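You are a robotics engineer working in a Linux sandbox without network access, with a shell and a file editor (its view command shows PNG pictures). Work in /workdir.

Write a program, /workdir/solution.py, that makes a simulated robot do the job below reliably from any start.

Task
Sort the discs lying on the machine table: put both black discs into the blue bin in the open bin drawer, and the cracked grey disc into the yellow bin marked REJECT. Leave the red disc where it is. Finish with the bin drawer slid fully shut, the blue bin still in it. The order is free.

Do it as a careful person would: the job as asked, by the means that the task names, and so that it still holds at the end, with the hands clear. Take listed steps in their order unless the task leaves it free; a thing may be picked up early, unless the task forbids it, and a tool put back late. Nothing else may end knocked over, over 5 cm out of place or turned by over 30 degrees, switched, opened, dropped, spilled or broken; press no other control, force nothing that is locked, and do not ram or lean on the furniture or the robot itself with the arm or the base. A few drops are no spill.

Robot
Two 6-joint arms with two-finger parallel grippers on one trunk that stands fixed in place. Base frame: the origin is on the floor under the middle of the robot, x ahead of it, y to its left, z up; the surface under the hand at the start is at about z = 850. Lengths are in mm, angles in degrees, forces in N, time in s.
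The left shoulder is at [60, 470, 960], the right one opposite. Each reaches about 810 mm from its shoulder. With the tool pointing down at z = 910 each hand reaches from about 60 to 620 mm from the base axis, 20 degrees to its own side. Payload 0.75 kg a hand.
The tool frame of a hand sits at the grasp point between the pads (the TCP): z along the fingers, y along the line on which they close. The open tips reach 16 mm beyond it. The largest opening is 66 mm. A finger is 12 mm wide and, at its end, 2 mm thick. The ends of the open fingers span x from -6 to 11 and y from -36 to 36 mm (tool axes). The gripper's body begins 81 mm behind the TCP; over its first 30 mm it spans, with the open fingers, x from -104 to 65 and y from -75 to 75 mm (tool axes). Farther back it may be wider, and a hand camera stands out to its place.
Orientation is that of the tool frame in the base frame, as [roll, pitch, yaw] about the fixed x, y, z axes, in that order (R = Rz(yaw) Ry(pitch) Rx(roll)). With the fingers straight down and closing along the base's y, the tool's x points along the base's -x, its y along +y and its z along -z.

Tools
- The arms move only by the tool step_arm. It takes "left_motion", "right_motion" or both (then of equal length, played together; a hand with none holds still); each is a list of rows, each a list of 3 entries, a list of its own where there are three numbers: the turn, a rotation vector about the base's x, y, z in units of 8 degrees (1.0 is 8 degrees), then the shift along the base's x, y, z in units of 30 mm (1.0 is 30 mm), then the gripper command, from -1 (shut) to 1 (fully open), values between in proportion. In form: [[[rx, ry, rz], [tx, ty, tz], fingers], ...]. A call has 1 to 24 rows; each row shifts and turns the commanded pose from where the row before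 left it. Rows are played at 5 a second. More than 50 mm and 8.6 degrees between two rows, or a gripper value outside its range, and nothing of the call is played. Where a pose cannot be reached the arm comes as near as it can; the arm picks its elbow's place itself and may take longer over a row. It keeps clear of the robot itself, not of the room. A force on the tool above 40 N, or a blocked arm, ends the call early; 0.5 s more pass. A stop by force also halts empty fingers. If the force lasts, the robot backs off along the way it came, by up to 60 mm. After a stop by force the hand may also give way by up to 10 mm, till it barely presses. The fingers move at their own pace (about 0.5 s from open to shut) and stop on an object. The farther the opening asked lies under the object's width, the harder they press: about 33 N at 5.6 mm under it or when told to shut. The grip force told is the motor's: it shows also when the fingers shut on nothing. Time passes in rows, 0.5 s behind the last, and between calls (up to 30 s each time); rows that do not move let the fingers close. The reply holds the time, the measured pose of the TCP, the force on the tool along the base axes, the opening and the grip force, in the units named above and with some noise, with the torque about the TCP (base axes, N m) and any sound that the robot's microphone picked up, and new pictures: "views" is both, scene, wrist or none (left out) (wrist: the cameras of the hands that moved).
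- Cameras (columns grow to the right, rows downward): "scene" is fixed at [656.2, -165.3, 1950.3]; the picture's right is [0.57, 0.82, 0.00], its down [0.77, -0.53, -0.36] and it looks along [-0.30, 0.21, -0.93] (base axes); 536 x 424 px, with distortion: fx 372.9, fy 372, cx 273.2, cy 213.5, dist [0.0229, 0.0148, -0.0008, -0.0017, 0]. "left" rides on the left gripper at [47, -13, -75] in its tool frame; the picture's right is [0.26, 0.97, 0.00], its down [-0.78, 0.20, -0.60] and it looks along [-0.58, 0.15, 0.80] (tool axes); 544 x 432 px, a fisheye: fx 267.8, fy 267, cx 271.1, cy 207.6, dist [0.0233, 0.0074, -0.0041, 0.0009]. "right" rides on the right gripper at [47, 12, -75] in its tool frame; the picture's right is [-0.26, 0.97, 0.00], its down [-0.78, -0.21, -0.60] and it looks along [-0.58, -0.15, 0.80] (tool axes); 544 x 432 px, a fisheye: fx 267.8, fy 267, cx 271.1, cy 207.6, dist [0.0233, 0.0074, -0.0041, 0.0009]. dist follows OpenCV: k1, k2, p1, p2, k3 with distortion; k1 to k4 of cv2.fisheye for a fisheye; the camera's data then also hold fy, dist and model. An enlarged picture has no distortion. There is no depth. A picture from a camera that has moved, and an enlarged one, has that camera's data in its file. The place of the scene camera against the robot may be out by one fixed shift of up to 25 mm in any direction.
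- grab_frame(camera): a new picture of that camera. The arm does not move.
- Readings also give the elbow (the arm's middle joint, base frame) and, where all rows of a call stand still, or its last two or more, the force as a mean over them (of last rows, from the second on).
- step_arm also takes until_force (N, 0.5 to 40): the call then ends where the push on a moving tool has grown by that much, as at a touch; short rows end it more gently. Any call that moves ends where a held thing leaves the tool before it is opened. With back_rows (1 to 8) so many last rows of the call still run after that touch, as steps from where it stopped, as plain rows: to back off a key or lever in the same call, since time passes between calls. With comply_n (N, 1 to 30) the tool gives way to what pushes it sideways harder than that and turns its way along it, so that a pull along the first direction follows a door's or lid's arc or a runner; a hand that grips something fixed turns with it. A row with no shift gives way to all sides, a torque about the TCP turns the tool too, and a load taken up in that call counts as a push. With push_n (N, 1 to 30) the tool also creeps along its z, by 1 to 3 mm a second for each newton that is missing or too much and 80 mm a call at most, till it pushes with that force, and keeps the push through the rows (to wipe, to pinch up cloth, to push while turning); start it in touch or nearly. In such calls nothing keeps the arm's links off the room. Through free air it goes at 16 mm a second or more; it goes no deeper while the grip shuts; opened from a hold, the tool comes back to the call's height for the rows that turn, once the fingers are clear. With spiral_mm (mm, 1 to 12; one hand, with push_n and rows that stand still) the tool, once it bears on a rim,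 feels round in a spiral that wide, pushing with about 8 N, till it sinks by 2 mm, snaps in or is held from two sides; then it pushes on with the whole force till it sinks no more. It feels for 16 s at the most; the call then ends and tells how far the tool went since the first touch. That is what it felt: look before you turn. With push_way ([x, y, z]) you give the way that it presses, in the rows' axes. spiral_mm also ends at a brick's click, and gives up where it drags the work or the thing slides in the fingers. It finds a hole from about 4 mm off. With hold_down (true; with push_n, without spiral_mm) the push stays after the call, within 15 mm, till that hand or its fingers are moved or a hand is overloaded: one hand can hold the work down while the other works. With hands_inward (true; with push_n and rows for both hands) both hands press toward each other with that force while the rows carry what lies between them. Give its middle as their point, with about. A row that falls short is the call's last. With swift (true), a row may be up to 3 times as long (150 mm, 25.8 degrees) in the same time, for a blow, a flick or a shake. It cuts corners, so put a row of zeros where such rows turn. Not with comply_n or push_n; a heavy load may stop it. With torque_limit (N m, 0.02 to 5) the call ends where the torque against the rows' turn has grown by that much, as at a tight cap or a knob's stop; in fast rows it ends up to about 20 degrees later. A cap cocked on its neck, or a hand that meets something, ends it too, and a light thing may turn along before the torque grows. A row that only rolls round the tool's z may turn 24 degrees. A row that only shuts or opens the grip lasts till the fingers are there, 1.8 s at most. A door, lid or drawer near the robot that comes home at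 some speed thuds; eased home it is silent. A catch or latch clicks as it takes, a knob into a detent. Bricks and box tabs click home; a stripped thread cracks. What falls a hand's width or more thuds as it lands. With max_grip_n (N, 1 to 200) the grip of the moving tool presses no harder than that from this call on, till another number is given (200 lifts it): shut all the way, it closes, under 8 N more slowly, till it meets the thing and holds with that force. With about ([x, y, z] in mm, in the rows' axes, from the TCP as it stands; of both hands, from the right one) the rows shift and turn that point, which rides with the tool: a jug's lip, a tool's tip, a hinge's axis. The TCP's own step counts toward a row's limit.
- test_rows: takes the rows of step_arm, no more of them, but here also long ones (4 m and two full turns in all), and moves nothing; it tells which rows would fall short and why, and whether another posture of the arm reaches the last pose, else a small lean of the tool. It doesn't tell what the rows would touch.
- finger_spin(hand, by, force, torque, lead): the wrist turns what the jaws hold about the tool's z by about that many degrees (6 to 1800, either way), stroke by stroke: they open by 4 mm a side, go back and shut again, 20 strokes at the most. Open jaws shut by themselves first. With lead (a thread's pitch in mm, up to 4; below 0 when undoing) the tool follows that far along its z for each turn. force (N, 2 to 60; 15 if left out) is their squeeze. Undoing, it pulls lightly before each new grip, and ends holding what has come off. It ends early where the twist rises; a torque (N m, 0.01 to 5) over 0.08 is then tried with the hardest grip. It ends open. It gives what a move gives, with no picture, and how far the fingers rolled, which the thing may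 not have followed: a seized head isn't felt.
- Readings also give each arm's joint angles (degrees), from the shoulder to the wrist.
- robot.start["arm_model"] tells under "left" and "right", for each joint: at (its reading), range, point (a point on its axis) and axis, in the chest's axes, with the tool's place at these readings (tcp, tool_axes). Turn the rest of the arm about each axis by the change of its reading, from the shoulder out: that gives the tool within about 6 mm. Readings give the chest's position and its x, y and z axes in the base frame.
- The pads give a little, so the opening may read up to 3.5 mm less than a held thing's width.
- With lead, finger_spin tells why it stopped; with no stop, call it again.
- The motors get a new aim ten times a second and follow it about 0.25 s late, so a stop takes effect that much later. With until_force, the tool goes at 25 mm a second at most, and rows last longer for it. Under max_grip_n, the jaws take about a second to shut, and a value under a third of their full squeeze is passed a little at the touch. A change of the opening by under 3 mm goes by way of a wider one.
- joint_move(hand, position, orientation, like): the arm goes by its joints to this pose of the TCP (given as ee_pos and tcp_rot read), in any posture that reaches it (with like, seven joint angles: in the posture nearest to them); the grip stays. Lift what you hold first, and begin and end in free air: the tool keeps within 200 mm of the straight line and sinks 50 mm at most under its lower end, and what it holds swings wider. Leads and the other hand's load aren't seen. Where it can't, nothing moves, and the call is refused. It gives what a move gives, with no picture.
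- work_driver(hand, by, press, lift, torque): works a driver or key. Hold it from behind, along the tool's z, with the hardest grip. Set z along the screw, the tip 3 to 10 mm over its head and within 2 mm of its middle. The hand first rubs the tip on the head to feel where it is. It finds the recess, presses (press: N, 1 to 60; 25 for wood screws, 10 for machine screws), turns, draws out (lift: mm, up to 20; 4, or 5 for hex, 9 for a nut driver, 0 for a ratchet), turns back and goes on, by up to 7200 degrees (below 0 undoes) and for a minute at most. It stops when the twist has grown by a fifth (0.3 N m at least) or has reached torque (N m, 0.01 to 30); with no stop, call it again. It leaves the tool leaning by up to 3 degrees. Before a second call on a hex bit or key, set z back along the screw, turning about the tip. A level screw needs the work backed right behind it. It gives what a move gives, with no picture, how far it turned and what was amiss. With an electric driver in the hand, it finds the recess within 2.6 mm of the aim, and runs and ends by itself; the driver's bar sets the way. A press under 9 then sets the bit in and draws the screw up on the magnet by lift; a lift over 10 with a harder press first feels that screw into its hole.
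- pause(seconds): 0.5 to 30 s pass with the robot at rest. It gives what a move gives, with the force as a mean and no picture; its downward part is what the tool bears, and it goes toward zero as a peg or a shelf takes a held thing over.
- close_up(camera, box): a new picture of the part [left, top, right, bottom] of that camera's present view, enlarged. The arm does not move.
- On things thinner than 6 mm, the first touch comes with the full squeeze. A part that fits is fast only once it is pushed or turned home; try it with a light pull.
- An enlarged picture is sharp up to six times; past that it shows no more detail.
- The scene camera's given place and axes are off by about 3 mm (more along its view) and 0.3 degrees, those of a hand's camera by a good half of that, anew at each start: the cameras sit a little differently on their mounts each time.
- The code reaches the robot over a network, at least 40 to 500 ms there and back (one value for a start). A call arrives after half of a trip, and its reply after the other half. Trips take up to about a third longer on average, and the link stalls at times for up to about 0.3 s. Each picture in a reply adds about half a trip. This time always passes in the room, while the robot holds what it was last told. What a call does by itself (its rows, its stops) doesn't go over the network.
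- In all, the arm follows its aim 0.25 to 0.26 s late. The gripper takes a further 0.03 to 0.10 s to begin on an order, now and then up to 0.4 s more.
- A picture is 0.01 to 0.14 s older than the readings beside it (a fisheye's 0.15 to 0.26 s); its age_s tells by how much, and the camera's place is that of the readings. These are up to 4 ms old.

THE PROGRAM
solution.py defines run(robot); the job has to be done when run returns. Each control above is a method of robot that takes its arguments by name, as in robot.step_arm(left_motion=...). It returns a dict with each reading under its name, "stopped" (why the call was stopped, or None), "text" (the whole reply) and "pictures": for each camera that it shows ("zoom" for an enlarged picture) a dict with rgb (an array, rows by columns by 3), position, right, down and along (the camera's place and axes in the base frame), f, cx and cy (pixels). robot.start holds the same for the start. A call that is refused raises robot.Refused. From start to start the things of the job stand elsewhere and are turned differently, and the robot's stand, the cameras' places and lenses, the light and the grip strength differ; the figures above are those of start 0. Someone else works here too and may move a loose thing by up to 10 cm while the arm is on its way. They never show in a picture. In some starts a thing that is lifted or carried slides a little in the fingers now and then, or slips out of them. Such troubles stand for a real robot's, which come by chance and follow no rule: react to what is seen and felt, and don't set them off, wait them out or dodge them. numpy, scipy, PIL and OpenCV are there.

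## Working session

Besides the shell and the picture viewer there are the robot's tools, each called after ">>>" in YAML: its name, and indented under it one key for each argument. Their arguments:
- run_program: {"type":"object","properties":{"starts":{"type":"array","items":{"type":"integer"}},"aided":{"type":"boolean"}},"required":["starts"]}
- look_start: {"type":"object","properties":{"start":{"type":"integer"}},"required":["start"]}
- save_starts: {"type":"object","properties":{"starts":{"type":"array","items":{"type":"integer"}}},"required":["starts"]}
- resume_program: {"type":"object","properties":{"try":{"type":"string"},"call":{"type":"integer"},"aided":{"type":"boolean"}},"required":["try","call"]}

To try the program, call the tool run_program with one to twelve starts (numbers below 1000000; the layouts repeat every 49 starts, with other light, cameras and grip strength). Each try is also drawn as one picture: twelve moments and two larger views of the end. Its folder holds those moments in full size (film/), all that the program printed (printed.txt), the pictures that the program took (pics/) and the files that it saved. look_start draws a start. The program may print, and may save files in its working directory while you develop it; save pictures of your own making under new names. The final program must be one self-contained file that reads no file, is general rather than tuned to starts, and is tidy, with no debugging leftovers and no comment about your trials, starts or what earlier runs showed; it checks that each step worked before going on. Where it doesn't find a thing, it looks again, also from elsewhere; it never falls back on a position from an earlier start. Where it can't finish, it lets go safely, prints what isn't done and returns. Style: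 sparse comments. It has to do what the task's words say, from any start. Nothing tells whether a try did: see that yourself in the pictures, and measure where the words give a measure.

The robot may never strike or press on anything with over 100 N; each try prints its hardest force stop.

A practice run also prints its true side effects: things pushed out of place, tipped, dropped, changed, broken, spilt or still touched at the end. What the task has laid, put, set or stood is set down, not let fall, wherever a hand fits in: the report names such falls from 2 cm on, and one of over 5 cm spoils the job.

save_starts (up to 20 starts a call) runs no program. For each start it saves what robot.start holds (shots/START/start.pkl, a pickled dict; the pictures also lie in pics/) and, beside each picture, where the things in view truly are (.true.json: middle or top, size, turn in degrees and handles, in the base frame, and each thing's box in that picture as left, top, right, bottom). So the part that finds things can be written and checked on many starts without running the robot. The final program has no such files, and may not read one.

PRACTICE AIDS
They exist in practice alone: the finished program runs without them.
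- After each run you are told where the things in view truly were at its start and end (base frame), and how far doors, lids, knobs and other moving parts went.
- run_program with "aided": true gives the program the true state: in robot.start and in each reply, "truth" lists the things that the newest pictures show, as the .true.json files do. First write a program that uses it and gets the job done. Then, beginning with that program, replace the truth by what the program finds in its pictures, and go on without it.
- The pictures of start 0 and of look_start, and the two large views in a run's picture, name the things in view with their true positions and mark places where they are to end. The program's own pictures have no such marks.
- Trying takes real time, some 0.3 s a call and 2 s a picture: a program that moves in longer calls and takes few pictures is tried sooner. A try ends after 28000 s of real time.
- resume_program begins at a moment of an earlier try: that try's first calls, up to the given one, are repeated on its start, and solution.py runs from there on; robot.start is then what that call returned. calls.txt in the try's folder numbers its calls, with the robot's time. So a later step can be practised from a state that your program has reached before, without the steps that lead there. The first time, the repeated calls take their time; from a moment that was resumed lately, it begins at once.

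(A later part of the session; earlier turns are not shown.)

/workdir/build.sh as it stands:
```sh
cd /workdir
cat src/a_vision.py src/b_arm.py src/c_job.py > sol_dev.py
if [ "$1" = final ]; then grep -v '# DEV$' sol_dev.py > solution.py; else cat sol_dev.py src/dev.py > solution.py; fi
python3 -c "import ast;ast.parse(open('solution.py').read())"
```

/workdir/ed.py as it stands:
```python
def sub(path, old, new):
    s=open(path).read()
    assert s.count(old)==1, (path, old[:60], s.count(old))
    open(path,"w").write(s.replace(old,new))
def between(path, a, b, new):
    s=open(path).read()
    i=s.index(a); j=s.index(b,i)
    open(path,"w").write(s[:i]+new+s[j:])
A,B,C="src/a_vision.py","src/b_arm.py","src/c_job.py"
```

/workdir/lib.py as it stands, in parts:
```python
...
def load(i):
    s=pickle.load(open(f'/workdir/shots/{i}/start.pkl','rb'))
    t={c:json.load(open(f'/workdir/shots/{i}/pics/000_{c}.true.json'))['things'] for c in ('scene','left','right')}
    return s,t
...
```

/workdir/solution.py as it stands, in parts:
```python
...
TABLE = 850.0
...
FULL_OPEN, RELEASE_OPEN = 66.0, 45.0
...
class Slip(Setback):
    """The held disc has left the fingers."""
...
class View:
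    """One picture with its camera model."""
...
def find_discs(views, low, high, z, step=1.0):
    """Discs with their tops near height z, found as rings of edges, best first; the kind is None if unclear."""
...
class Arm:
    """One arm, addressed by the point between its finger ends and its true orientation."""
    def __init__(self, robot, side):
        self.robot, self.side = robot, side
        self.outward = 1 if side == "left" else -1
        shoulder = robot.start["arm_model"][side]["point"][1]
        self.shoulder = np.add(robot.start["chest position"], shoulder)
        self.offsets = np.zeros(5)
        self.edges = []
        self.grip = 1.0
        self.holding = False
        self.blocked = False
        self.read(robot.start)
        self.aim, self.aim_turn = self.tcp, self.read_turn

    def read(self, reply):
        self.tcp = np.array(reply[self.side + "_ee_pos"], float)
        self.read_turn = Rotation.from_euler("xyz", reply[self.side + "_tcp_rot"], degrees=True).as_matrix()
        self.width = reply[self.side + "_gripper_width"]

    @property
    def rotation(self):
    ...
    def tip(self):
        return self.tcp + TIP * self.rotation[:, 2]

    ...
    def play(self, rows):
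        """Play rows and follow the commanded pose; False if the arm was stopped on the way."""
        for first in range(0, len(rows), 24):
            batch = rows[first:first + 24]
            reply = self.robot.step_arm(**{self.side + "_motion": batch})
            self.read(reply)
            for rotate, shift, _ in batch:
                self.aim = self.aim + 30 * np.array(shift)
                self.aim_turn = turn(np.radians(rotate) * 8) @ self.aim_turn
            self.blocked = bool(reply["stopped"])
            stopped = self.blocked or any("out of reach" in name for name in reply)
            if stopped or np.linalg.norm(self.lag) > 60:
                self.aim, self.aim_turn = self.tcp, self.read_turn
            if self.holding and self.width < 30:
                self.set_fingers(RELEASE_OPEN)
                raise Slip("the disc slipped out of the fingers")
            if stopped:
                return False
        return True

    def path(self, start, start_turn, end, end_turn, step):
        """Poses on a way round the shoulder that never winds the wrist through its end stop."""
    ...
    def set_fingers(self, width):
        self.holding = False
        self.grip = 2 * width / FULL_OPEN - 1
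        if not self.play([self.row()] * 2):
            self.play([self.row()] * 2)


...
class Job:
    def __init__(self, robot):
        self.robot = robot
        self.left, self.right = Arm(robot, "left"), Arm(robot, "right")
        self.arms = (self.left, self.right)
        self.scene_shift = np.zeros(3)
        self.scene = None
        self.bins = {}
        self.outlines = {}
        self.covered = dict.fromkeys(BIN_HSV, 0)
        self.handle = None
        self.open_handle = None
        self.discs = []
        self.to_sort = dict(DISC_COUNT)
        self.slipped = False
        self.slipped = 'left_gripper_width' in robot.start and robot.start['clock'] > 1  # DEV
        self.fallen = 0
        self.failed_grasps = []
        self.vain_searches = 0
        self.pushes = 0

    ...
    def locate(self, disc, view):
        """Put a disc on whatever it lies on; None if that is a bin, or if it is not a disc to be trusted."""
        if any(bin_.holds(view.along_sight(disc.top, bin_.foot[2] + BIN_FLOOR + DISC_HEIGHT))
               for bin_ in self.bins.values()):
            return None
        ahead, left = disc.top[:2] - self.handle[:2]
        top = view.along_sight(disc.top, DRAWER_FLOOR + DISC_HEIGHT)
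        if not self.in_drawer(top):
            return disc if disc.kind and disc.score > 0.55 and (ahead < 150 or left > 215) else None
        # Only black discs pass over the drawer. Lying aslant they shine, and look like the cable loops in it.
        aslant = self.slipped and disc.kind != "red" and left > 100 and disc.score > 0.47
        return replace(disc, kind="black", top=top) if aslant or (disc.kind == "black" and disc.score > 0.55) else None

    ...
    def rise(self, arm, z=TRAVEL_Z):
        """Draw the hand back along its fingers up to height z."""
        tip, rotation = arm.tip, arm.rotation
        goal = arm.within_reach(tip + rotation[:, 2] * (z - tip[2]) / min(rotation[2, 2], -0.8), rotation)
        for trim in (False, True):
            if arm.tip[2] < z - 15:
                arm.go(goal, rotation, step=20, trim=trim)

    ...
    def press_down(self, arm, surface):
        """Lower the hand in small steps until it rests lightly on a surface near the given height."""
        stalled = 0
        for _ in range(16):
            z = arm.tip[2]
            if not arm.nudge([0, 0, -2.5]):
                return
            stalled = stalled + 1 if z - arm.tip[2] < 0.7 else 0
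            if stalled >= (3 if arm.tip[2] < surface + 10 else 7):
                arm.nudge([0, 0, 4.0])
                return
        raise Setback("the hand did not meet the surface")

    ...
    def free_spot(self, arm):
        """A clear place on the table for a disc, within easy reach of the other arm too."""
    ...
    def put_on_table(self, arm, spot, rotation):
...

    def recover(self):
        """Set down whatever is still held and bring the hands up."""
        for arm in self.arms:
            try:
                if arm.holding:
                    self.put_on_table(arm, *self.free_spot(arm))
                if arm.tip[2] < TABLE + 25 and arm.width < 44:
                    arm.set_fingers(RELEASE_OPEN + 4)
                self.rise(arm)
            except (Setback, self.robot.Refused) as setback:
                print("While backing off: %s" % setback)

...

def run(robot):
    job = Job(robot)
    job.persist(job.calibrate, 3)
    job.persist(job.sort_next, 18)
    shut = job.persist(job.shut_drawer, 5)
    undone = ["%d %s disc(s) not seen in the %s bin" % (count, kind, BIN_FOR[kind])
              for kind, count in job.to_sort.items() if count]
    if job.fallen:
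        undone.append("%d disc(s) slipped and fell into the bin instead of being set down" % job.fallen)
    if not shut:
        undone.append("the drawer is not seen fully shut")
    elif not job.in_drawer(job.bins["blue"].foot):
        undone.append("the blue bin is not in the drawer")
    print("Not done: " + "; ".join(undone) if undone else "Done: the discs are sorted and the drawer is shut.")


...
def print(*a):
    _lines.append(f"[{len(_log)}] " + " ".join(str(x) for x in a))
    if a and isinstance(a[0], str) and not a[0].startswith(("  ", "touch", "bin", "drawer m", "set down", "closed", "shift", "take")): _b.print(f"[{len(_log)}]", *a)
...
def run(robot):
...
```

```bash
cd /workdir && cp -r src src_v14 && python3 - <<'E'
from ed import *
sub(B,'''        self.width = reply[self.side + "_gripper_width"]
''','''        self.width = reply[self.side + "_gripper_width"]
        self.upward_force = reply[self.side + "_ft_force"][2]
''')
sub(C,'''            if stalled >= (3 if arm.tip[2] < surface + 10 else 7):
''','''            if stalled >= (3 if arm.tip[2] < surface + 10 else 7) or (stalled and arm.upward_force > 21):
''')
E
python3 - <<'E'
import pickle,glob
# every reply that Arm.read is given must hold the force reading
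s,l=pickle.load(open("/workdir/runs/030_start148/log.pkl","rb"))
print("start", "left_ft_force" in s, "right_ft_force" in s)
import collections
c=collections.Counter((n,"left_ee_pos" in r,"left_ft_force" in r,"right_ee_pos" in r,"right_ft_force" in r) for n,k,r in l)
print(c)
E
bash build.sh final; grep -n "DEV\|print" solution.py; awk 'length>120{print FNR": "length}' solution.py; wc -l solution.py; python3 -m pyflakes solution.py 2>&1 | head; python3 - <<'E'
import ast,re,collections
src=open("/workdir/solution.py").read(); t=ast.parse(src)
defs=set()
for n in ast.walk(t):
    if isinstance(n,(ast.FunctionDef,ast.ClassDef)): defs.add(n.name)
    if isinstance(n,ast.Attribute) and isinstance(n.ctx,ast.Store): defs.add(n.attr)
for n in t.body:
    if isinstance(n,ast.Assign):
        for x in ast.walk(n):
            if isinstance(x,ast.Name) and isinstance(x.ctx,ast.Store): defs.add(x.id)
loads=collections.Counter([n.id for n in ast.walk(t) if isinstance(n,ast.Name) and isinstance(n.ctx,ast.Load)]+[n.attr for n in ast.walk(t) if isinstance(n,ast.Attribute) and isinstance(n.ctx,ast.Load)])
print("never read:",[d for d in defs if not loads[d]])
for f in ast.walk(t):
    if isinstance(f,ast.FunctionDef):
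        st={n.id for n in ast.walk(f) if isinstance(n,ast.Name) and isinstance(n.ctx,ast.Store)}|{a.arg for a in f.args.args}
        ld={n.id for n in ast.walk(f) if isinstance(n,ast.Name) and isinstance(n.ctx,ast.Load)}
        if st-ld-{"_","self"}: print(f.name,st-ld)
E
grep -n "#" solution.py | grep -v "# ----"
```

```text
start True True
Counter({('step_arm', True, True, True, True): 303, ('grab_frame', False, False, False, False): 77, ('close_up', False, False, False, False): 45})
1327:                print("While backing off: %s" % setback)
1335:                print("Looking again: %s" % setback)
1354:    print("Not done: " + "; ".join(undone) if undone else "Done: the discs are sorted and the drawer is shut.")
1354 solution.py
python3.13: No module named pyflakes
never read: ['__init__', 'run']
23:# Bin axes: x runs from the low front lip to the back wall.
252:    # Each rim: directions, radius, and whether it brightens outwards (1), darkens (-1) or may do either (0).
319:    # The bin's reflection in the table has the same hue, but is paler.
364:        # The two ends differ only in their corners, so slivers along the edges must not count.
433:# Cuts through one finger: height above its end, span along the tool's x, inner and outer face.
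813:        # Only black discs pass over the drawer. Lying aslant they shine, and look like the cable loops in it.
1003:        # A leaning finger meets the table with one corner; that corner should be beside the disc's middle.
1008:        # The drawer's front hides a disc behind it, unless the camera is straight above.
1087:            # Friction alone can hold the hand back, but only while the command still lies above it.
1180:            # Once it is within the walls, the disc can only end in the bin, though perhaps on top of another.
```

```bash
cd /workdir && python3 - <<'E'
from ed import *
sub(B,'''        self.holding = False
        self.blocked = False
''','''        self.holding = False
        self.slipped = False
        self.slipped = robot.start['clock'] > 1  # DEV
        self.blocked = False
''')
sub(B,'''                self.set_fingers(RELEASE_OPEN)
                raise Slip(''','''                self.slipped = True
                self.set_fingers(RELEASE_OPEN)
                raise Slip(''')
sub(C,'''        self.slipped = False
        self.slipped = 'left_gripper_width' in robot.start and robot.start['clock'] > 1  # DEV
''','')
sub(C,'''        aslant = self.slipped and disc.kind != "red" and left > 100 and disc.score > 0.47
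''','''        aslant = any(arm.slipped for arm in self.arms) and disc.kind != "red" and left > 100 and disc.score > 0.47
''')
between(C,'''    def recover(self):''','''def run(robot):''','''    def back_off(self, arm):
        """Set down whatever is still held and bring the hand up."""
        if arm.holding:
            self.put_on_table(arm, *self.free_spot(arm))
        if arm.tip[2] < TABLE + 25 and arm.width < 44:
            arm.set_fingers(RELEASE_OPEN + 4)
        self.rise(arm)

    def recover(self):
        for arm in self.arms:
            for _ in range(3):
                try:
                    self.back_off(arm)
                    break
                except (Setback, self.robot.Refused) as setback:
                    print("While backing off: %s" % setback)

    def persist(self, step, tries):
        for _ in range(tries):
            try:
                if step():
                    return True
            except (Setback, self.robot.Refused) as setback:
                print("Looking again: %s" % setback)
                self.recover()
        return False


''')
E
bash build.sh final; grep -c "DEV" solution.py; awk 'length>120{print FNR": "length}' solution.py; grep -n "slipped" solution.py; tail -48 solution.py; md5sum solution.py; cp solution.py final_b.py
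```

```text
0
537:        self.slipped = False
658:                self.slipped = True
660:                raise Slip("the disc slipped out of the fingers")
815:        aslant = any(arm.slipped for arm in self.arms) and disc.kind != "red" and left > 100 and disc.score > 0.47
1170:        covered_before, slipped = self.covered[colour], False
1189:            slipped = True
1199:        self.fallen += slipped
1354:        undone.append("%d disc(s) slipped and fell into the bin instead of being set down" % job.fallen)
            return True
        self.push_drawer(self.left)
        return False

    # ---- keeping on

    def back_off(self, arm):
        """Set down whatever is still held and bring the hand up."""
        if arm.holding:
            self.put_on_table(arm, *self.free_spot(arm))
        if arm.tip[2] < TABLE + 25 and arm.width < 44:
            arm.set_fingers(RELEASE_OPEN + 4)
        self.rise(arm)

    def recover(self):
        for arm in self.arms:
            for _ in range(3):
                try:
                    self.back_off(arm)
                    break
                except (Setback, self.robot.Refused) as setback:
                    print("While backing off: %s" % setback)

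    def persist(self, step, tries):
        for _ in range(tries):
            try:
                if step():
                    return True
            except (Setback, self.robot.Refused) as setback:
                print("Looking again: %s" % setback)
                self.recover()
        return False


def run(robot):
    job = Job(robot)
    job.persist(job.calibrate, 3)
    job.persist(job.sort_next, 18)
    shut = job.persist(job.shut_drawer, 5)
    undone = ["%d %s disc(s) not seen in the %s bin" % (count, kind, BIN_FOR[kind])
              for kind, count in job.to_sort.items() if count]
    if job.fallen:
        undone.append("%d disc(s) slipped and fell into the bin instead of being set down" % job.fallen)
    if not shut:
        undone.append("the drawer is not seen fully shut")
    elif not job.in_drawer(job.bins["blue"].foot):
        undone.append("the blue bin is not in the drawer")
    print("Not done: " + "; ".join(undone) if undone else "Done: the discs are sorted and the drawer is shut.")
86ac55be7fa70537e04384637a6e1c07  solution.py
```

>>> run_program:
  starts: [47,48,159,160,161,162,163,164,165,166,167,168]

```text
start 47: the program ran to its end; ended at 375 s after 288 calls; force stops 1, the hardest at 40 N; side effects: none; picture: runs/031_start47/film.png
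truly, at the start (base frame, mm): black disc middle [303.0, -88.0, 852.0], turned 0.0 degrees; blue bin middle [664.0, 337.0, 902.0], turned -90.0 degrees; black disc middle [326.0, 109.0, 852.0], turned -84.0 degrees; grey disc middle [482.0, -235.0, 852.0], turned 147.0 degrees; parts bin middle [403.0, -524.0, 889.0], turned 40.0 degrees; bin drawer middle [649.0, 200.0, 884.0], slid to 170.0 (shut 0.0, open 170.0); red disc middle [362.0, 202.0, 852.0], turned -90.0 degrees
truly, at the end (base frame, mm): black disc middle [838.0, 342.0, 872.0], turned -62.0 degrees; blue bin middle [834.0, 337.0, 902.0], turned -90.0 degrees; grey disc middle [398.0, -529.0, 855.0], turned 170.0 degrees; parts bin middle [400.0, -524.0, 889.0], turned 40.0 degrees; bin drawer middle [819.0, 200.0, 884.0], slid to -0.0 (shut 0.0, open 170.0)
truly, parts that move: bin drawer slides from 0 (shut) to 170 (open) mm: 170 at the start, -0 to 170 on the way, -0 at the end; top machine drawer slides from 0 (shut) to 360 (open) mm: 0 at the start, 0 to 0 on the way, 0 at the end; suction pen button slides from 0 (shut) to 3 (open) mm: -0 at the start, -0 to -0 on the way, -0 at the end; parts scale tare button slides from 0 (shut) to 2 (open) mm: -0 at the start, -0 to -0 on the way, -0 at the end; upper locking lever turns from 0 (shut) to 42 (open) degrees: -0 at the start, -0 to -0 on the way, -0 at the end; lower locking lever turns from 0 (shut) to 36 (open) degrees: 0 at the start, 0 to 0 on the way, 0 at the end
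Done: the discs are sorted and the drawer is shut.

start 48: the program ran to its end; ended at 381 s after 296 calls; force stops 1, the hardest at 40 N; side effects: none; picture: runs/031_start48/film.png
truly, at the start (base frame, mm): black disc middle [317.0, 188.0, 852.0], turned 41.0 degrees; blue bin middle [713.0, 337.0, 902.0], turned -90.0 degrees; black disc middle [519.0, 277.0, 852.0], turned -26.0 degrees; grey disc middle [331.0, 58.0, 852.0], turned -133.0 degrees; parts bin middle [498.0, -147.0, 889.0], turned -50.0 degrees; bin drawer middle [699.0, 200.0, 884.0], slid to 170.0 (shut 0.0, open 170.0); red disc middle [412.0, 450.0, 852.0], turned -90.0 degrees
truly, at the end (base frame, mm): black disc middle [898.0, 345.0, 867.0], turned -22.0 degrees; blue bin middle [884.0, 337.0, 902.0], turned -90.0 degrees; black disc middle [900.0, 342.0, 872.0], turned -100.0 degrees; grey disc middle [494.0, -144.0, 855.0], turned 150.0 degrees; parts bin middle [498.0, -147.0, 889.0], turned -50.0 degrees; bin drawer middle [869.0, 200.0, 884.0], slid to -0.0 (shut 0.0, open 170.0); red disc middle [412.0, 450.0, 852.0], turned -90.0 degrees
truly, parts that move: bin drawer slides from 0 (shut) to 170 (open) mm: 170 at the start, 0 to 170 on the way, -0 at the end; top machine drawer slides from 0 (shut) to 360 (open) mm: 0 at the start, 0 to 0 on the way, 0 at the end; suction pen button slides from 0 (shut) to 3 (open) mm: -0 at the start, -0 to -0 on the way, -0 at the end; second cupboard door turns from 0 (shut) to 110 (open) degrees: 0 at the start, 0 to 0 on the way, 0 at the end; upper locking lever turns from 0 (shut) to 42 (open) degrees: -0 at the start, -0 to -0 on the way, -0 at the end; lower locking lever turns from 0 (shut)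 to 36 (open) degrees: 0 at the start, 0 to 0 on the way, 0 at the end
Done: the discs are sorted and the drawer is shut.

start 159: the program ran to its end; ended at 524 s after 327 calls; force stops 1, the hardest at 40 N; side effects: none; picture: runs/031_start159/film.png
truly, at the start (base frame, mm): black disc middle [515.0, -121.0, 852.0], turned 27.0 degrees; blue bin middle [713.0, 387.0, 902.0], turned -90.0 degrees; black disc middle [376.0, 243.0, 852.0], turned -81.0 degrees; grey disc middle [397.0, -134.0, 852.0], turned 165.0 degrees; parts bin middle [486.0, -354.0, 889.0], turned -29.0 degrees; bin drawer middle [699.0, 250.0, 884.0], slid to 170.0 (shut 0.0, open 170.0); red disc middle [412.0, 318.0, 852.0], turned -90.0 degrees
truly, at the end (base frame, mm): black disc middle [902.0, 392.0, 872.0], turned 50.0 degrees; blue bin middle [884.0, 387.0, 902.0], turned -90.0 degrees; black disc middle [901.0, 391.0, 867.0], turned -158.0 degrees; grey disc middle [478.0, -355.0, 855.0], turned 107.0 degrees; parts bin middle [485.0, -354.0, 889.0], turned -29.0 degrees; bin drawer middle [869.0, 250.0, 884.0], slid to -0.0 (shut 0.0, open 170.0)
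truly, parts that move: bin drawer slides from 0 (shut) to 170 (open) mm: 170 at the start, 0 to 170 on the way, -0 at the end; top machine drawer slides from 0 (shut) to 360 (open) mm: 0 at the start, 0 to 0 on the way, 0 at the end; suction pen button slides from 0 (shut) to 3 (open) mm: -0 at the start, -0 to -0 on the way, -0 at the end; upper locking lever turns from 0 (shut) to 42 (open) degrees: -0 at the start, -0 to -0 on the way, -0 at the end; lower locking lever turns from 0 (shut) to 36 (open) degrees: 0 at the start, 0 to 0 on the way, 0 at the end; second cupboard door turns from 0 (shut) to 110 (open) degrees: 0 at the start, 0 to 0 on the way, 0 at the end
Looking again: the disc slipped out of the fingers
Done: the discs are sorted and the drawer is shut.

start 160: the program ran to its end; ended at 465 s after 290 calls; force stops 0; side effects: none; picture: runs/031_start160/film.png
truly, at the start (base frame, mm): black disc middle [314.0, -12.0, 852.0], turned -117.0 degrees; blue bin middle [664.0, 337.0, 902.0], turned -90.0 degrees; black disc middle [470.0, 157.0, 852.0], turned 39.0 degrees; grey disc middle [359.0, -121.0, 852.0], turned 133.0 degrees; parts bin middle [483.0, -70.0, 889.0], turned -95.0 degrees; bin drawer middle [649.0, 200.0, 884.0], slid to 170.0 (shut 0.0, open 170.0); red disc middle [312.0, 400.0, 852.0], turned -90.0 degrees
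truly, at the end (base frame, mm): black disc middle [840.0, 339.0, 867.0], turned -177.0 degrees; blue bin middle [834.0, 337.0, 902.0], turned -90.0 degrees; black disc middle [834.0, 348.0, 872.0], turned -50.0 degrees; grey disc middle [484.0, -72.0, 855.0], turned -171.0 degrees; parts bin middle [485.0, -71.0, 889.0], turned -94.0 degrees; bin drawer middle [819.0, 200.0, 884.0], slid to -0.0 (shut 0.0, open 170.0); red disc middle [312.0, 400.0, 852.0], turned -90.0 degrees
truly, parts that move: bin drawer slides from 0 (shut) to 170 (open) mm: 170 at the start, 0 to 170 on the way, -0 at the end; suction pen button slides from 0 (shut) to 3 (open) mm: -0 at the start, -0 to -0 on the way, -0 at the end; top machine drawer slides from 0 (shut) to 360 (open) mm: 0 at the start, 0 to 0 on the way, 0 at the end; parts scale tare button slides from 0 (shut) to 2 (open) mm: -0 at the start, -0 to -0 on the way, -0 at the end; upper locking lever turns from 0 (shut) to 42 (open) degrees: -0 at the start, -0 to -0 on the way, -0 at the end; lower locking lever turns from 0 (shut) to 36 (open) degrees: 0 at the start, 0 to 0 on the way, 0 at the end; second cupboard door turns from 0 (shut) to 110 (open) degrees: 0 at the start, 0 to 0 on the way, 0 at the end
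Done: the discs are sorted and the drawer is shut.

start 161: the program ran to its end; ended at 405 s after 297 calls; force stops 0; side effects: none; picture: runs/031_start161/film.png
truly, at the start (base frame, mm): black disc middle [349.0, 103.0, 852.0], turned -6.0 degrees; blue bin middle [663.0, 337.0, 902.0], turned -90.0 degrees; black disc middle [261.0, 324.0, 852.0], turned 83.0 degrees; grey disc middle [459.0, 66.0, 852.0], turned -90.0 degrees; parts bin middle [444.0, -229.0, 889.0], turned 21.0 degrees; bin drawer middle [649.0, 200.0, 884.0], slid to 170.0 (shut 0.0, open 170.0); red disc middle [362.0, 502.0, 852.0], turned -90.0 degrees
truly, at the end (base frame, mm): black disc middle [834.0, 345.0, 872.0], turned -67.0 degrees; blue bin middle [834.0, 337.0, 902.0], turned -90.0 degrees; black disc middle [839.0, 340.0, 867.0], turned 8.0 degrees; grey disc middle [435.0, -234.0, 855.0], turned -98.0 degrees; parts bin middle [445.0, -229.0, 889.0], turned 21.0 degrees; bin drawer middle [819.0, 200.0, 884.0], slid to -0.0 (shut 0.0, open 170.0); red disc middle [362.0, 502.0, 852.0], turned -90.0 degrees
truly, parts that move: bin drawer slides from 0 (shut) to 170 (open) mm: 170 at the start, 0 to 170 on the way, -0 at the end; top machine drawer slides from 0 (shut) to 360 (open) mm: 0 at the start, 0 to 0 on the way, 0 at the end; suction pen button slides from 0 (shut) to 3 (open) mm: -0 at the start, -0 to -0 on the way, -0 at the end; upper locking lever turns from 0 (shut) to 42 (open) degrees: -0 at the start, -0 to -0 on the way, -0 at the end; lower locking lever turns from 0 (shut) to 36 (open) degrees: 0 at the start, 0 to 0 on the way, 0 at the end; first cupboard door turns from 0 (shut) to 110 (open) degrees: 0 at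 the start, 0 to 0 on the way, 0 at the end; second cupboard door turns from 0 (shut) to 110 (open) degrees: 0 at the start, 0 to 0 on the way, 0 at the end
Done: the discs are sorted and the drawer is shut.

start 162: the program ran to its end; ended at 456 s after 312 calls; force stops 1, the hardest at 40 N; side effects: none; picture: runs/031_start162/film.png
truly, at the start (base frame, mm): black disc middle [436.0, 154.0, 852.0], turned 98.0 degrees; blue bin middle [714.0, 337.0, 902.0], turned -90.0 degrees; black disc middle [447.0, 218.0, 852.0], turned 152.0 degrees; grey disc middle [303.0, 38.0, 852.0], turned -163.0 degrees; parts bin middle [415.0, -195.0, 889.0], turned 92.0 degrees; bin drawer middle [699.0, 200.0, 884.0], slid to 170.0 (shut 0.0, open 170.0); red disc middle [338.0, 400.0, 852.0], turned -90.0 degrees
truly, at the end (base frame, mm): black disc middle [902.0, 341.0, 867.0], turned 69.0 degrees; blue bin middle [884.0, 337.0, 902.0], turned -90.0 degrees; black disc middle [900.0, 339.0, 872.0], turned 76.0 degrees; grey disc middle [416.0, -199.0, 855.0], turned -102.0 degrees; parts bin middle [415.0, -195.0, 889.0], turned 92.0 degrees; bin drawer middle [869.0, 200.0, 884.0], slid to -0.0 (shut 0.0, open 170.0); red disc middle [338.0, 400.0, 852.0], turned -90.0 degrees
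truly, parts that move: bin drawer slides from 0 (shut) to 170 (open) mm: 170 at the start, 0 to 170 on the way, -0 at the end; top machine drawer slides from 0 (shut) to 360 (open) mm: 0 at the start, 0 to 0 on the way, 0 at the end; suction pen button slides from 0 (shut) to 3 (open) mm: -0 at the start, -0 to -0 on the way, -0 at the end; second cupboard door turns from 0 (shut) to 110 (open) degrees: 0 at the start, 0 to 0 on the way, 0 at the end; upper locking lever turns from 0 (shut) to 42 (open) degrees: -0 at the start, -0 to -0 on the way, -0 at the end; lower locking lever turns from 0 (shut) to 36 (open) degrees: 0 at the start, 0 to 0 on the way, 0 at the end
Done: the discs are sorted and the drawer is shut.

start 163: the program ran to its end; ended at 412 s after 296 calls; force stops 0; side effects: none; picture: runs/031_start163/film.png
truly, at the start (base frame, mm): black disc middle [414.0, -94.0, 852.0], turned 62.0 degrees; blue bin middle [664.0, 337.0, 902.0], turned -90.0 degrees; black disc middle [330.0, -100.0, 852.0], turned -24.0 degrees; grey disc middle [291.0, -343.0, 852.0], turned 159.0 degrees; parts bin middle [456.0, -294.0, 889.0], turned -171.0 degrees; bin drawer middle [649.0, 200.0, 884.0], slid to 170.0 (shut 0.0, open 170.0); red disc middle [362.0, 226.0, 852.0], turned -90.0 degrees
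truly, at the end (base frame, mm): black disc middle [834.0, 342.0, 872.0], turned 8.0 degrees; blue bin middle [834.0, 337.0, 902.0], turned -90.0 degrees; black disc middle [840.0, 343.0, 867.0], turned -81.0 degrees; grey disc middle [450.0, -289.0, 855.0], turned 152.0 degrees; parts bin middle [456.0, -294.0, 889.0], turned -171.0 degrees; bin drawer middle [819.0, 200.0, 884.0], slid to -0.0 (shut 0.0, open 170.0)
truly, parts that move: bin drawer slides from 0 (shut) to 170 (open) mm: 170 at the start, 0 to 170 on the way, -0 at the end; top machine drawer slides from 0 (shut) to 360 (open) mm: 0 at the start, 0 to 0 on the way, 0 at the end; suction pen button slides from 0 (shut) to 3 (open) mm: -0 at the start, -0 to -0 on the way, -0 at the end; lower machine drawer slides from 0 (shut) to 360 (open) mm: 0 at the start, 0 to 0 on the way, 0 at the end; upper locking lever turns from 0 (shut) to 42 (open) degrees: -0 at the start, -0 to -0 on the way, -0 at the end; lower locking lever turns from 0 (shut) to 36 (open) degrees: 0 at the start, 0 to 0 on the way, 0 at the end; second cupboard door turns from 0 (shut) to 110 (open) degrees: 0 at the start, 0 to 0 on the way, 0 at the end
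Done: the discs are sorted and the drawer is shut.

start 164: the program ran to its end; ended at 453 s after 285 calls; force stops 1, the hardest at 40 N; side effects: none; picture: runs/031_start164/film.png
truly, at the start (base frame, mm): black disc middle [349.0, 170.0, 852.0], turned -128.0 degrees; blue bin middle [663.0, 337.0, 902.0], turned -90.0 degrees; black disc middle [447.0, 256.0, 852.0], turned -72.0 degrees; grey disc middle [275.0, -111.0, 852.0], turned 8.0 degrees; parts bin middle [407.0, -340.0, 889.0], turned 152.0 degrees; bin drawer middle [649.0, 200.0, 884.0], slid to 170.0 (shut 0.0, open 170.0); red disc middle [313.0, 400.0, 852.0], turned -90.0 degrees
truly, at the end (base frame, mm): black disc middle [840.0, 340.0, 872.0], turned 172.0 degrees; blue bin middle [834.0, 337.0, 902.0], turned -90.0 degrees; black disc middle [836.0, 339.0, 867.0], turned -148.0 degrees; grey disc middle [398.0, -341.0, 855.0], turned -47.0 degrees; parts bin middle [402.0, -341.0, 889.0], turned 152.0 degrees; bin drawer middle [819.0, 200.0, 884.0], slid to -0.0 (shut 0.0, open 170.0); red disc middle [313.0, 400.0, 852.0], turned -90.0 degrees
truly, parts that move: bin drawer slides from 0 (shut) to 170 (open) mm: 170 at the start, 0 to 170 on the way, -0 at the end; top machine drawer slides from 0 (shut) to 360 (open) mm: 0 at the start, 0 to 0 on the way, 0 at the end; suction pen button slides from 0 (shut) to 3 (open) mm: -0 at the start, -0 to -0 on the way, -0 at the end; lower machine drawer slides from 0 (shut) to 360 (open) mm: 0 at the start, 0 to 0 on the way, 0 at the end; upper locking lever turns from 0 (shut) to 42 (open) degrees: -0 at the start, -0 to -0 on the way, -0 at the end; lower locking lever turns from 0 (shut) to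 36 (open) degrees: 0 at the start, 0 to 0 on the way, 0 at the end
Done: the discs are sorted and the drawer is shut.

start 165: the program ran to its end; ended at 419 s after 290 calls; force stops 1, the hardest at 40 N; side effects: none; picture: runs/031_start165/film.png
truly, at the start (base frame, mm): black disc middle [391.0, -169.0, 852.0], turned -96.0 degrees; blue bin middle [664.0, 337.0, 902.0], turned -90.0 degrees; black disc middle [389.0, -17.0, 852.0], turned 142.0 degrees; grey disc middle [335.0, -249.0, 852.0], turned -142.0 degrees; parts bin middle [437.0, -453.0, 889.0], turned -166.0 degrees; bin drawer middle [649.0, 200.0, 884.0], slid to 170.0 (shut 0.0, open 170.0); red disc middle [362.0, 201.0, 852.0], turned -90.0 degrees
truly, at the end (base frame, mm): black disc middle [834.0, 359.0, 872.0], turned -124.0 degrees; blue bin middle [835.0, 337.0, 902.0], turned -90.0 degrees; black disc middle [840.0, 337.0, 867.0], turned 82.0 degrees; grey disc middle [438.0, -452.0, 855.0], turned -143.0 degrees; parts bin middle [437.0, -453.0, 889.0], turned -166.0 degrees; bin drawer middle [819.0, 200.0, 884.0], slid to -0.0 (shut 0.0, open 170.0)
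truly, parts that move: bin drawer slides from 0 (shut) to 170 (open) mm: 170 at the start, 0 to 170 on the way, -0 at the end; top machine drawer slides from 0 (shut) to 360 (open) mm: 0 at the start, 0 to 0 on the way, 0 at the end; suction pen button slides from 0 (shut) to 3 (open) mm: -0 at the start, -0 to -0 on the way, -0 at the end; upper locking lever turns from 0 (shut) to 42 (open) degrees: -0 at the start, -0 to -0 on the way, -0 at the end; lower locking lever turns from 0 (shut) to 36 (open) degrees: 0 at the start, 0 to 0 on the way, 0 at the end
Done: the discs are sorted and the drawer is shut.

start 166: the program ran to its end; ended at 441 s after 291 calls; force stops 1, the hardest at 40 N; side effects: none; picture: runs/031_start166/film.png
truly, at the start (base frame, mm): black disc middle [471.0, 114.0, 852.0], turned 169.0 degrees; blue bin middle [663.0, 337.0, 902.0], turned -90.0 degrees; black disc middle [413.0, 199.0, 852.0], turned -36.0 degrees; grey disc middle [387.0, 20.0, 852.0], turned 80.0 degrees; parts bin middle [411.0, -259.0, 889.0], turned -162.0 degrees; bin drawer middle [649.0, 200.0, 884.0], slid to 170.0 (shut 0.0, open 170.0); red disc middle [423.0, 400.0, 852.0], turned -90.0 degrees
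truly, at the end (base frame, mm): black disc middle [833.0, 342.0, 872.0], turned 65.0 degrees; blue bin middle [832.0, 337.0, 902.0], turned -90.0 degrees; black disc middle [837.0, 340.0, 867.0], turned -112.0 degrees; grey disc middle [402.0, -255.0, 855.0], turned 68.0 degrees; parts bin middle [412.0, -259.0, 889.0], turned -162.0 degrees; bin drawer middle [819.0, 200.0, 884.0], slid to -0.0 (shut 0.0, open 170.0)
truly, parts that move: bin drawer slides from 0 (shut) to 170 (open) mm: 170 at the start, 0 to 170 on the way, -0 at the end; suction pen button slides from 0 (shut) to 3 (open) mm: -0 at the start, -0 to -0 on the way, -0 at the end; top machine drawer slides from 0 (shut) to 360 (open) mm: 0 at the start, 0 to 0 on the way, 0 at the end; upper locking lever turns from 0 (shut) to 42 (open) degrees: -0 at the start, -0 to -0 on the way, -0 at the end; lower locking lever turns from 0 (shut) to 36 (open) degrees: 0 at the start, 0 to 0 on the way, 0 at the end
Done: the discs are sorted and the drawer is shut.

start 167: the program ran to its end; ended at 383 s after 285 calls; force stops 1, the hardest at 40 N; side effects: none; picture: runs/031_start167/film.png
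truly, at the start (base frame, mm): black disc middle [345.0, -4.0, 852.0], turned -121.0 degrees; blue bin middle [663.0, 337.0, 902.0], turned -90.0 degrees; black disc middle [281.0, 73.0, 852.0], turned -58.0 degrees; grey disc middle [464.0, -272.0, 852.0], turned 85.0 degrees; parts bin middle [346.0, -393.0, 889.0], turned 94.0 degrees; bin drawer middle [649.0, 200.0, 884.0], slid to 170.0 (shut 0.0, open 170.0); red disc middle [362.0, 244.0, 852.0], turned -90.0 degrees
truly, at the end (base frame, mm): black disc middle [840.0, 341.0, 867.0], turned 179.0 degrees; blue bin middle [834.0, 337.0, 902.0], turned -90.0 degrees; black disc middle [835.0, 338.0, 872.0], turned -115.0 degrees; grey disc middle [346.0, -397.0, 855.0], turned 162.0 degrees; parts bin middle [346.0, -393.0, 889.0], turned 94.0 degrees; bin drawer middle [819.0, 200.0, 884.0], slid to -0.0 (shut 0.0, open 170.0)
truly, parts that move: bin drawer slides from 0 (shut) to 170 (open) mm: 170 at the start, 0 to 170 on the way, -0 at the end; suction pen button slides from 0 (shut) to 3 (open) mm: -0 at the start, -0 to -0 on the way, -0 at the end; top machine drawer slides from 0 (shut) to 360 (open) mm: 0 at the start, 0 to 0 on the way, 0 at the end; upper locking lever turns from 0 (shut) to 42 (open) degrees: -0 at the start, -0 to -0 on the way, -0 at the end; lower locking lever turns from 0 (shut) to 36 (open) degrees: 0 at the start, 0 to 0 on the way, 0 at the end; second cupboard door turns from 0 (shut) to 110 (open) degrees: 0 at the start, 0 to 0 on the way, 0 at the end
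Done: the discs are sorted and the drawer is shut.

start 168: the program ran to its end; ended at 463 s after 324 calls; force stops 1, the hardest at 40 N; side effects: none; picture: runs/031_start168/film.png
truly, at the start (base frame, mm): black disc middle [491.0, -46.0, 852.0], turned -29.0 degrees; blue bin middle [663.0, 337.0, 902.0], turned -90.0 degrees; black disc middle [443.0, 196.0, 852.0], turned 79.0 degrees; grey disc middle [408.0, -109.0, 852.0], turned 40.0 degrees; parts bin middle [451.0, -229.0, 889.0], turned -2.0 degrees; bin drawer middle [649.0, 200.0, 884.0], slid to 170.0 (shut 0.0, open 170.0); red disc middle [415.0, 400.0, 852.0], turned -90.0 degrees
truly, at the end (base frame, mm): black disc middle [835.0, 346.0, 872.0], turned -86.0 degrees; blue bin middle [834.0, 337.0, 902.0], turned -90.0 degrees; black disc middle [843.0, 338.0, 867.0], turned -10.0 degrees; grey disc middle [449.0, -226.0, 855.0], turned 130.0 degrees; parts bin middle [451.0, -229.0, 889.0], turned -2.0 degrees; bin drawer middle [819.0, 200.0, 884.0], slid to -0.0 (shut 0.0, open 170.0)
truly, parts that move: bin drawer slides from 0 (shut) to 170 (open) mm: 170 at the start, 0 to 170 on the way, -0 at the end; top machine drawer slides from 0 (shut) to 360 (open) mm: 0 at the start, 0 to 0 on the way, 0 at the end; suction pen button slides from 0 (shut) to 3 (open) mm: -0 at the start, -0 to -0 on the way, -0 at the end; upper locking lever turns from 0 (shut) to 42 (open) degrees: -0 at the start, -0 to -0 on the way, -0 at the end; lower locking lever turns from 0 (shut) to 36 (open) degrees: 0 at the start, 0 to 0 on the way, 0 at the end
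Done: the discs are sorted and the drawer is shut.
```

View /workdir/runs/031_start47/film.png

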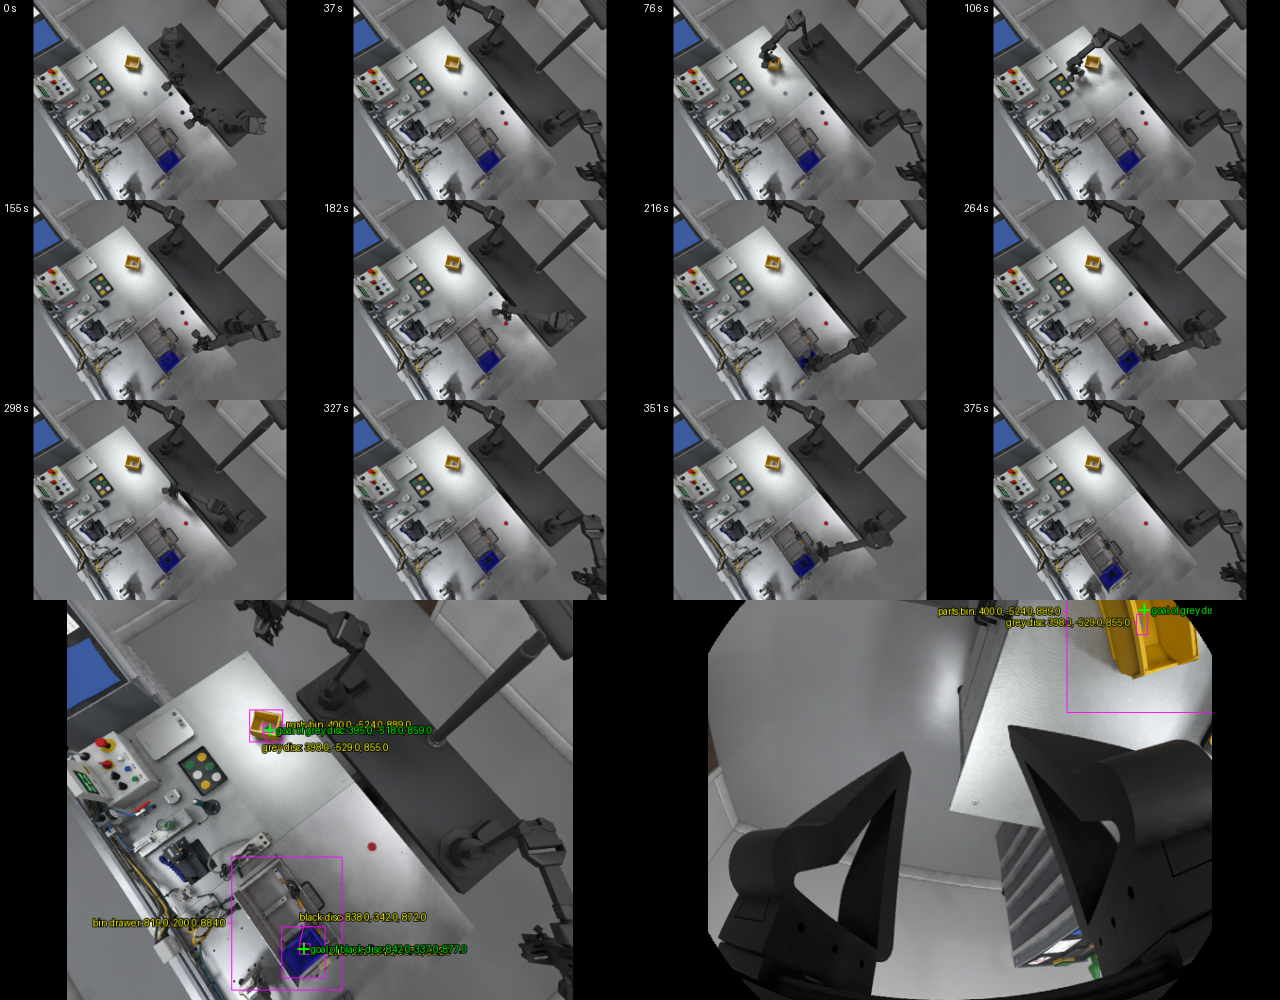

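```bash
cd /workdir; ls runs/031_start47 runs/031_start47/film; ls runs/031_start47/pics | head -20; ls runs/031_start47/pics | tail -20; ls runs/031_start47/pics | wc -l; grep -n -i "held\|left the tool\|stopped" runs/031_start159/calls.txt | head; sed -n 1,5p runs/031_start159/calls.txt
```

```text
runs/031_start47:
calls.txt
film
film.png
pics
printed.txt
solution.py

runs/031_start47/film:
00_0s.png
01_37s.png
02_76s.png
03_106s.png
04_155s.png
05_182s.png
06_216s.png
07_264s.png
08_298s.png
09_327s.png
10_351s.png
11_375s.png
000_left.json
000_left.png
000_right.json
000_right.png
000_scene.json
000_scene.png
003_left.json
003_left.png
007_left.json
007_left.png
012_right.json
012_right.png
016_right.json
016_right.png
019_scene.json
019_scene.png
020_zoom.json
020_zoom.png
021_zoom.json
021_zoom.png
276_zoom.json
276_zoom.png
277_zoom.json
277_zoom.png
278_zoom.json
278_zoom.png
279_zoom.json
279_zoom.png
306_scene.json
306_scene.png
307_zoom.json
307_zoom.png
308_zoom.json
308_zoom.png
309_zoom.json
309_zoom.png
310_zoom.json
310_zoom.png
311_zoom.json
311_zoom.png
184
1 3.0 s step_arm
2 4.4 s step_arm
3 4.7 s grab_frame
4 8.7 s step_arm
5 10.0 s step_arm
```

```bash
cd /workdir && cat > t36.py <<'E'
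import glob,json,sys,os,cv2,numpy as np
import final_b as S
def view(p):
    d=json.load(open(p[:-4]+".json")); d["rgb"]=cv2.imread(p)[...,::-1]
    return S.View(d)
tiles=[]
for st in (47,48,159,160,161,162,163,164,165,166,167,168):
    d=f"runs/031_start{st}/pics"
    sc=sorted(glob.glob(d+"/*_scene.png"))
    out=[]
    for p in (sc[1],sc[-1]):
        n=int(os.path.basename(p)[:3])
        V=[view(f"{d}/{n+k:03d}_zoom.png") for k in (1,2,3)]+[view(p)]
        f=[x for x in S.find_discs(V,S.WORK_LOW,np.array([600,680.]),855) if x.score>0.7]
        out.append([(x.kind,x.top[:2].round(0).tolist()) for x in f])
    r0=[p for k,p in out[0] if k=="red"][0]; r1=[p for k,p in out[1] if k=="red"][0]
    print(st,"red moved %.1f mm"%np.hypot(*np.subtract(r0,r1)),"left on table:",[k for k,p in out[1] if p[0]<560], open(f"runs/031_start{st}/solution.py").read()==open("solution.py").read())
    last=sorted(glob.glob(d+"/*_left.png"))[-1]
    im=cv2.resize(cv2.imread(last),(340,270)); im=np.clip((im/255.)**0.7*255,0,255).astype(np.uint8)
    cv2.putText(im,str(st),(5,20),0,0.7,(255,255,255),2); tiles.append(im)
cv2.imwrite("v_final.png",np.vstack([np.hstack(tiles[i:i+4]) for i in (0,4,8)]))
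E
python3 t36.py
```

```text
47 red moved 0.0 mm left on table: ['red', 'grey'] True
48 red moved 0.0 mm left on table: ['red', 'grey'] True
159 red moved 0.0 mm left on table: ['red', 'grey'] True
160 red moved 1.4 mm left on table: ['red', 'grey'] True
161 red moved 1.0 mm left on table: ['red', 'grey'] True
162 red moved 0.0 mm left on table: ['red', 'grey'] True
163 red moved 0.0 mm left on table: ['red', 'grey'] True
164 red moved 0.0 mm left on table: ['red', 'grey'] True
165 red moved 0.0 mm left on table: ['red', 'grey'] True
166 red moved 0.0 mm left on table: ['red', 'grey'] True
167 red moved 2.0 mm left on table: ['red', 'grey'] True
168 red moved 0.0 mm left on table: ['red', 'grey'] True
```

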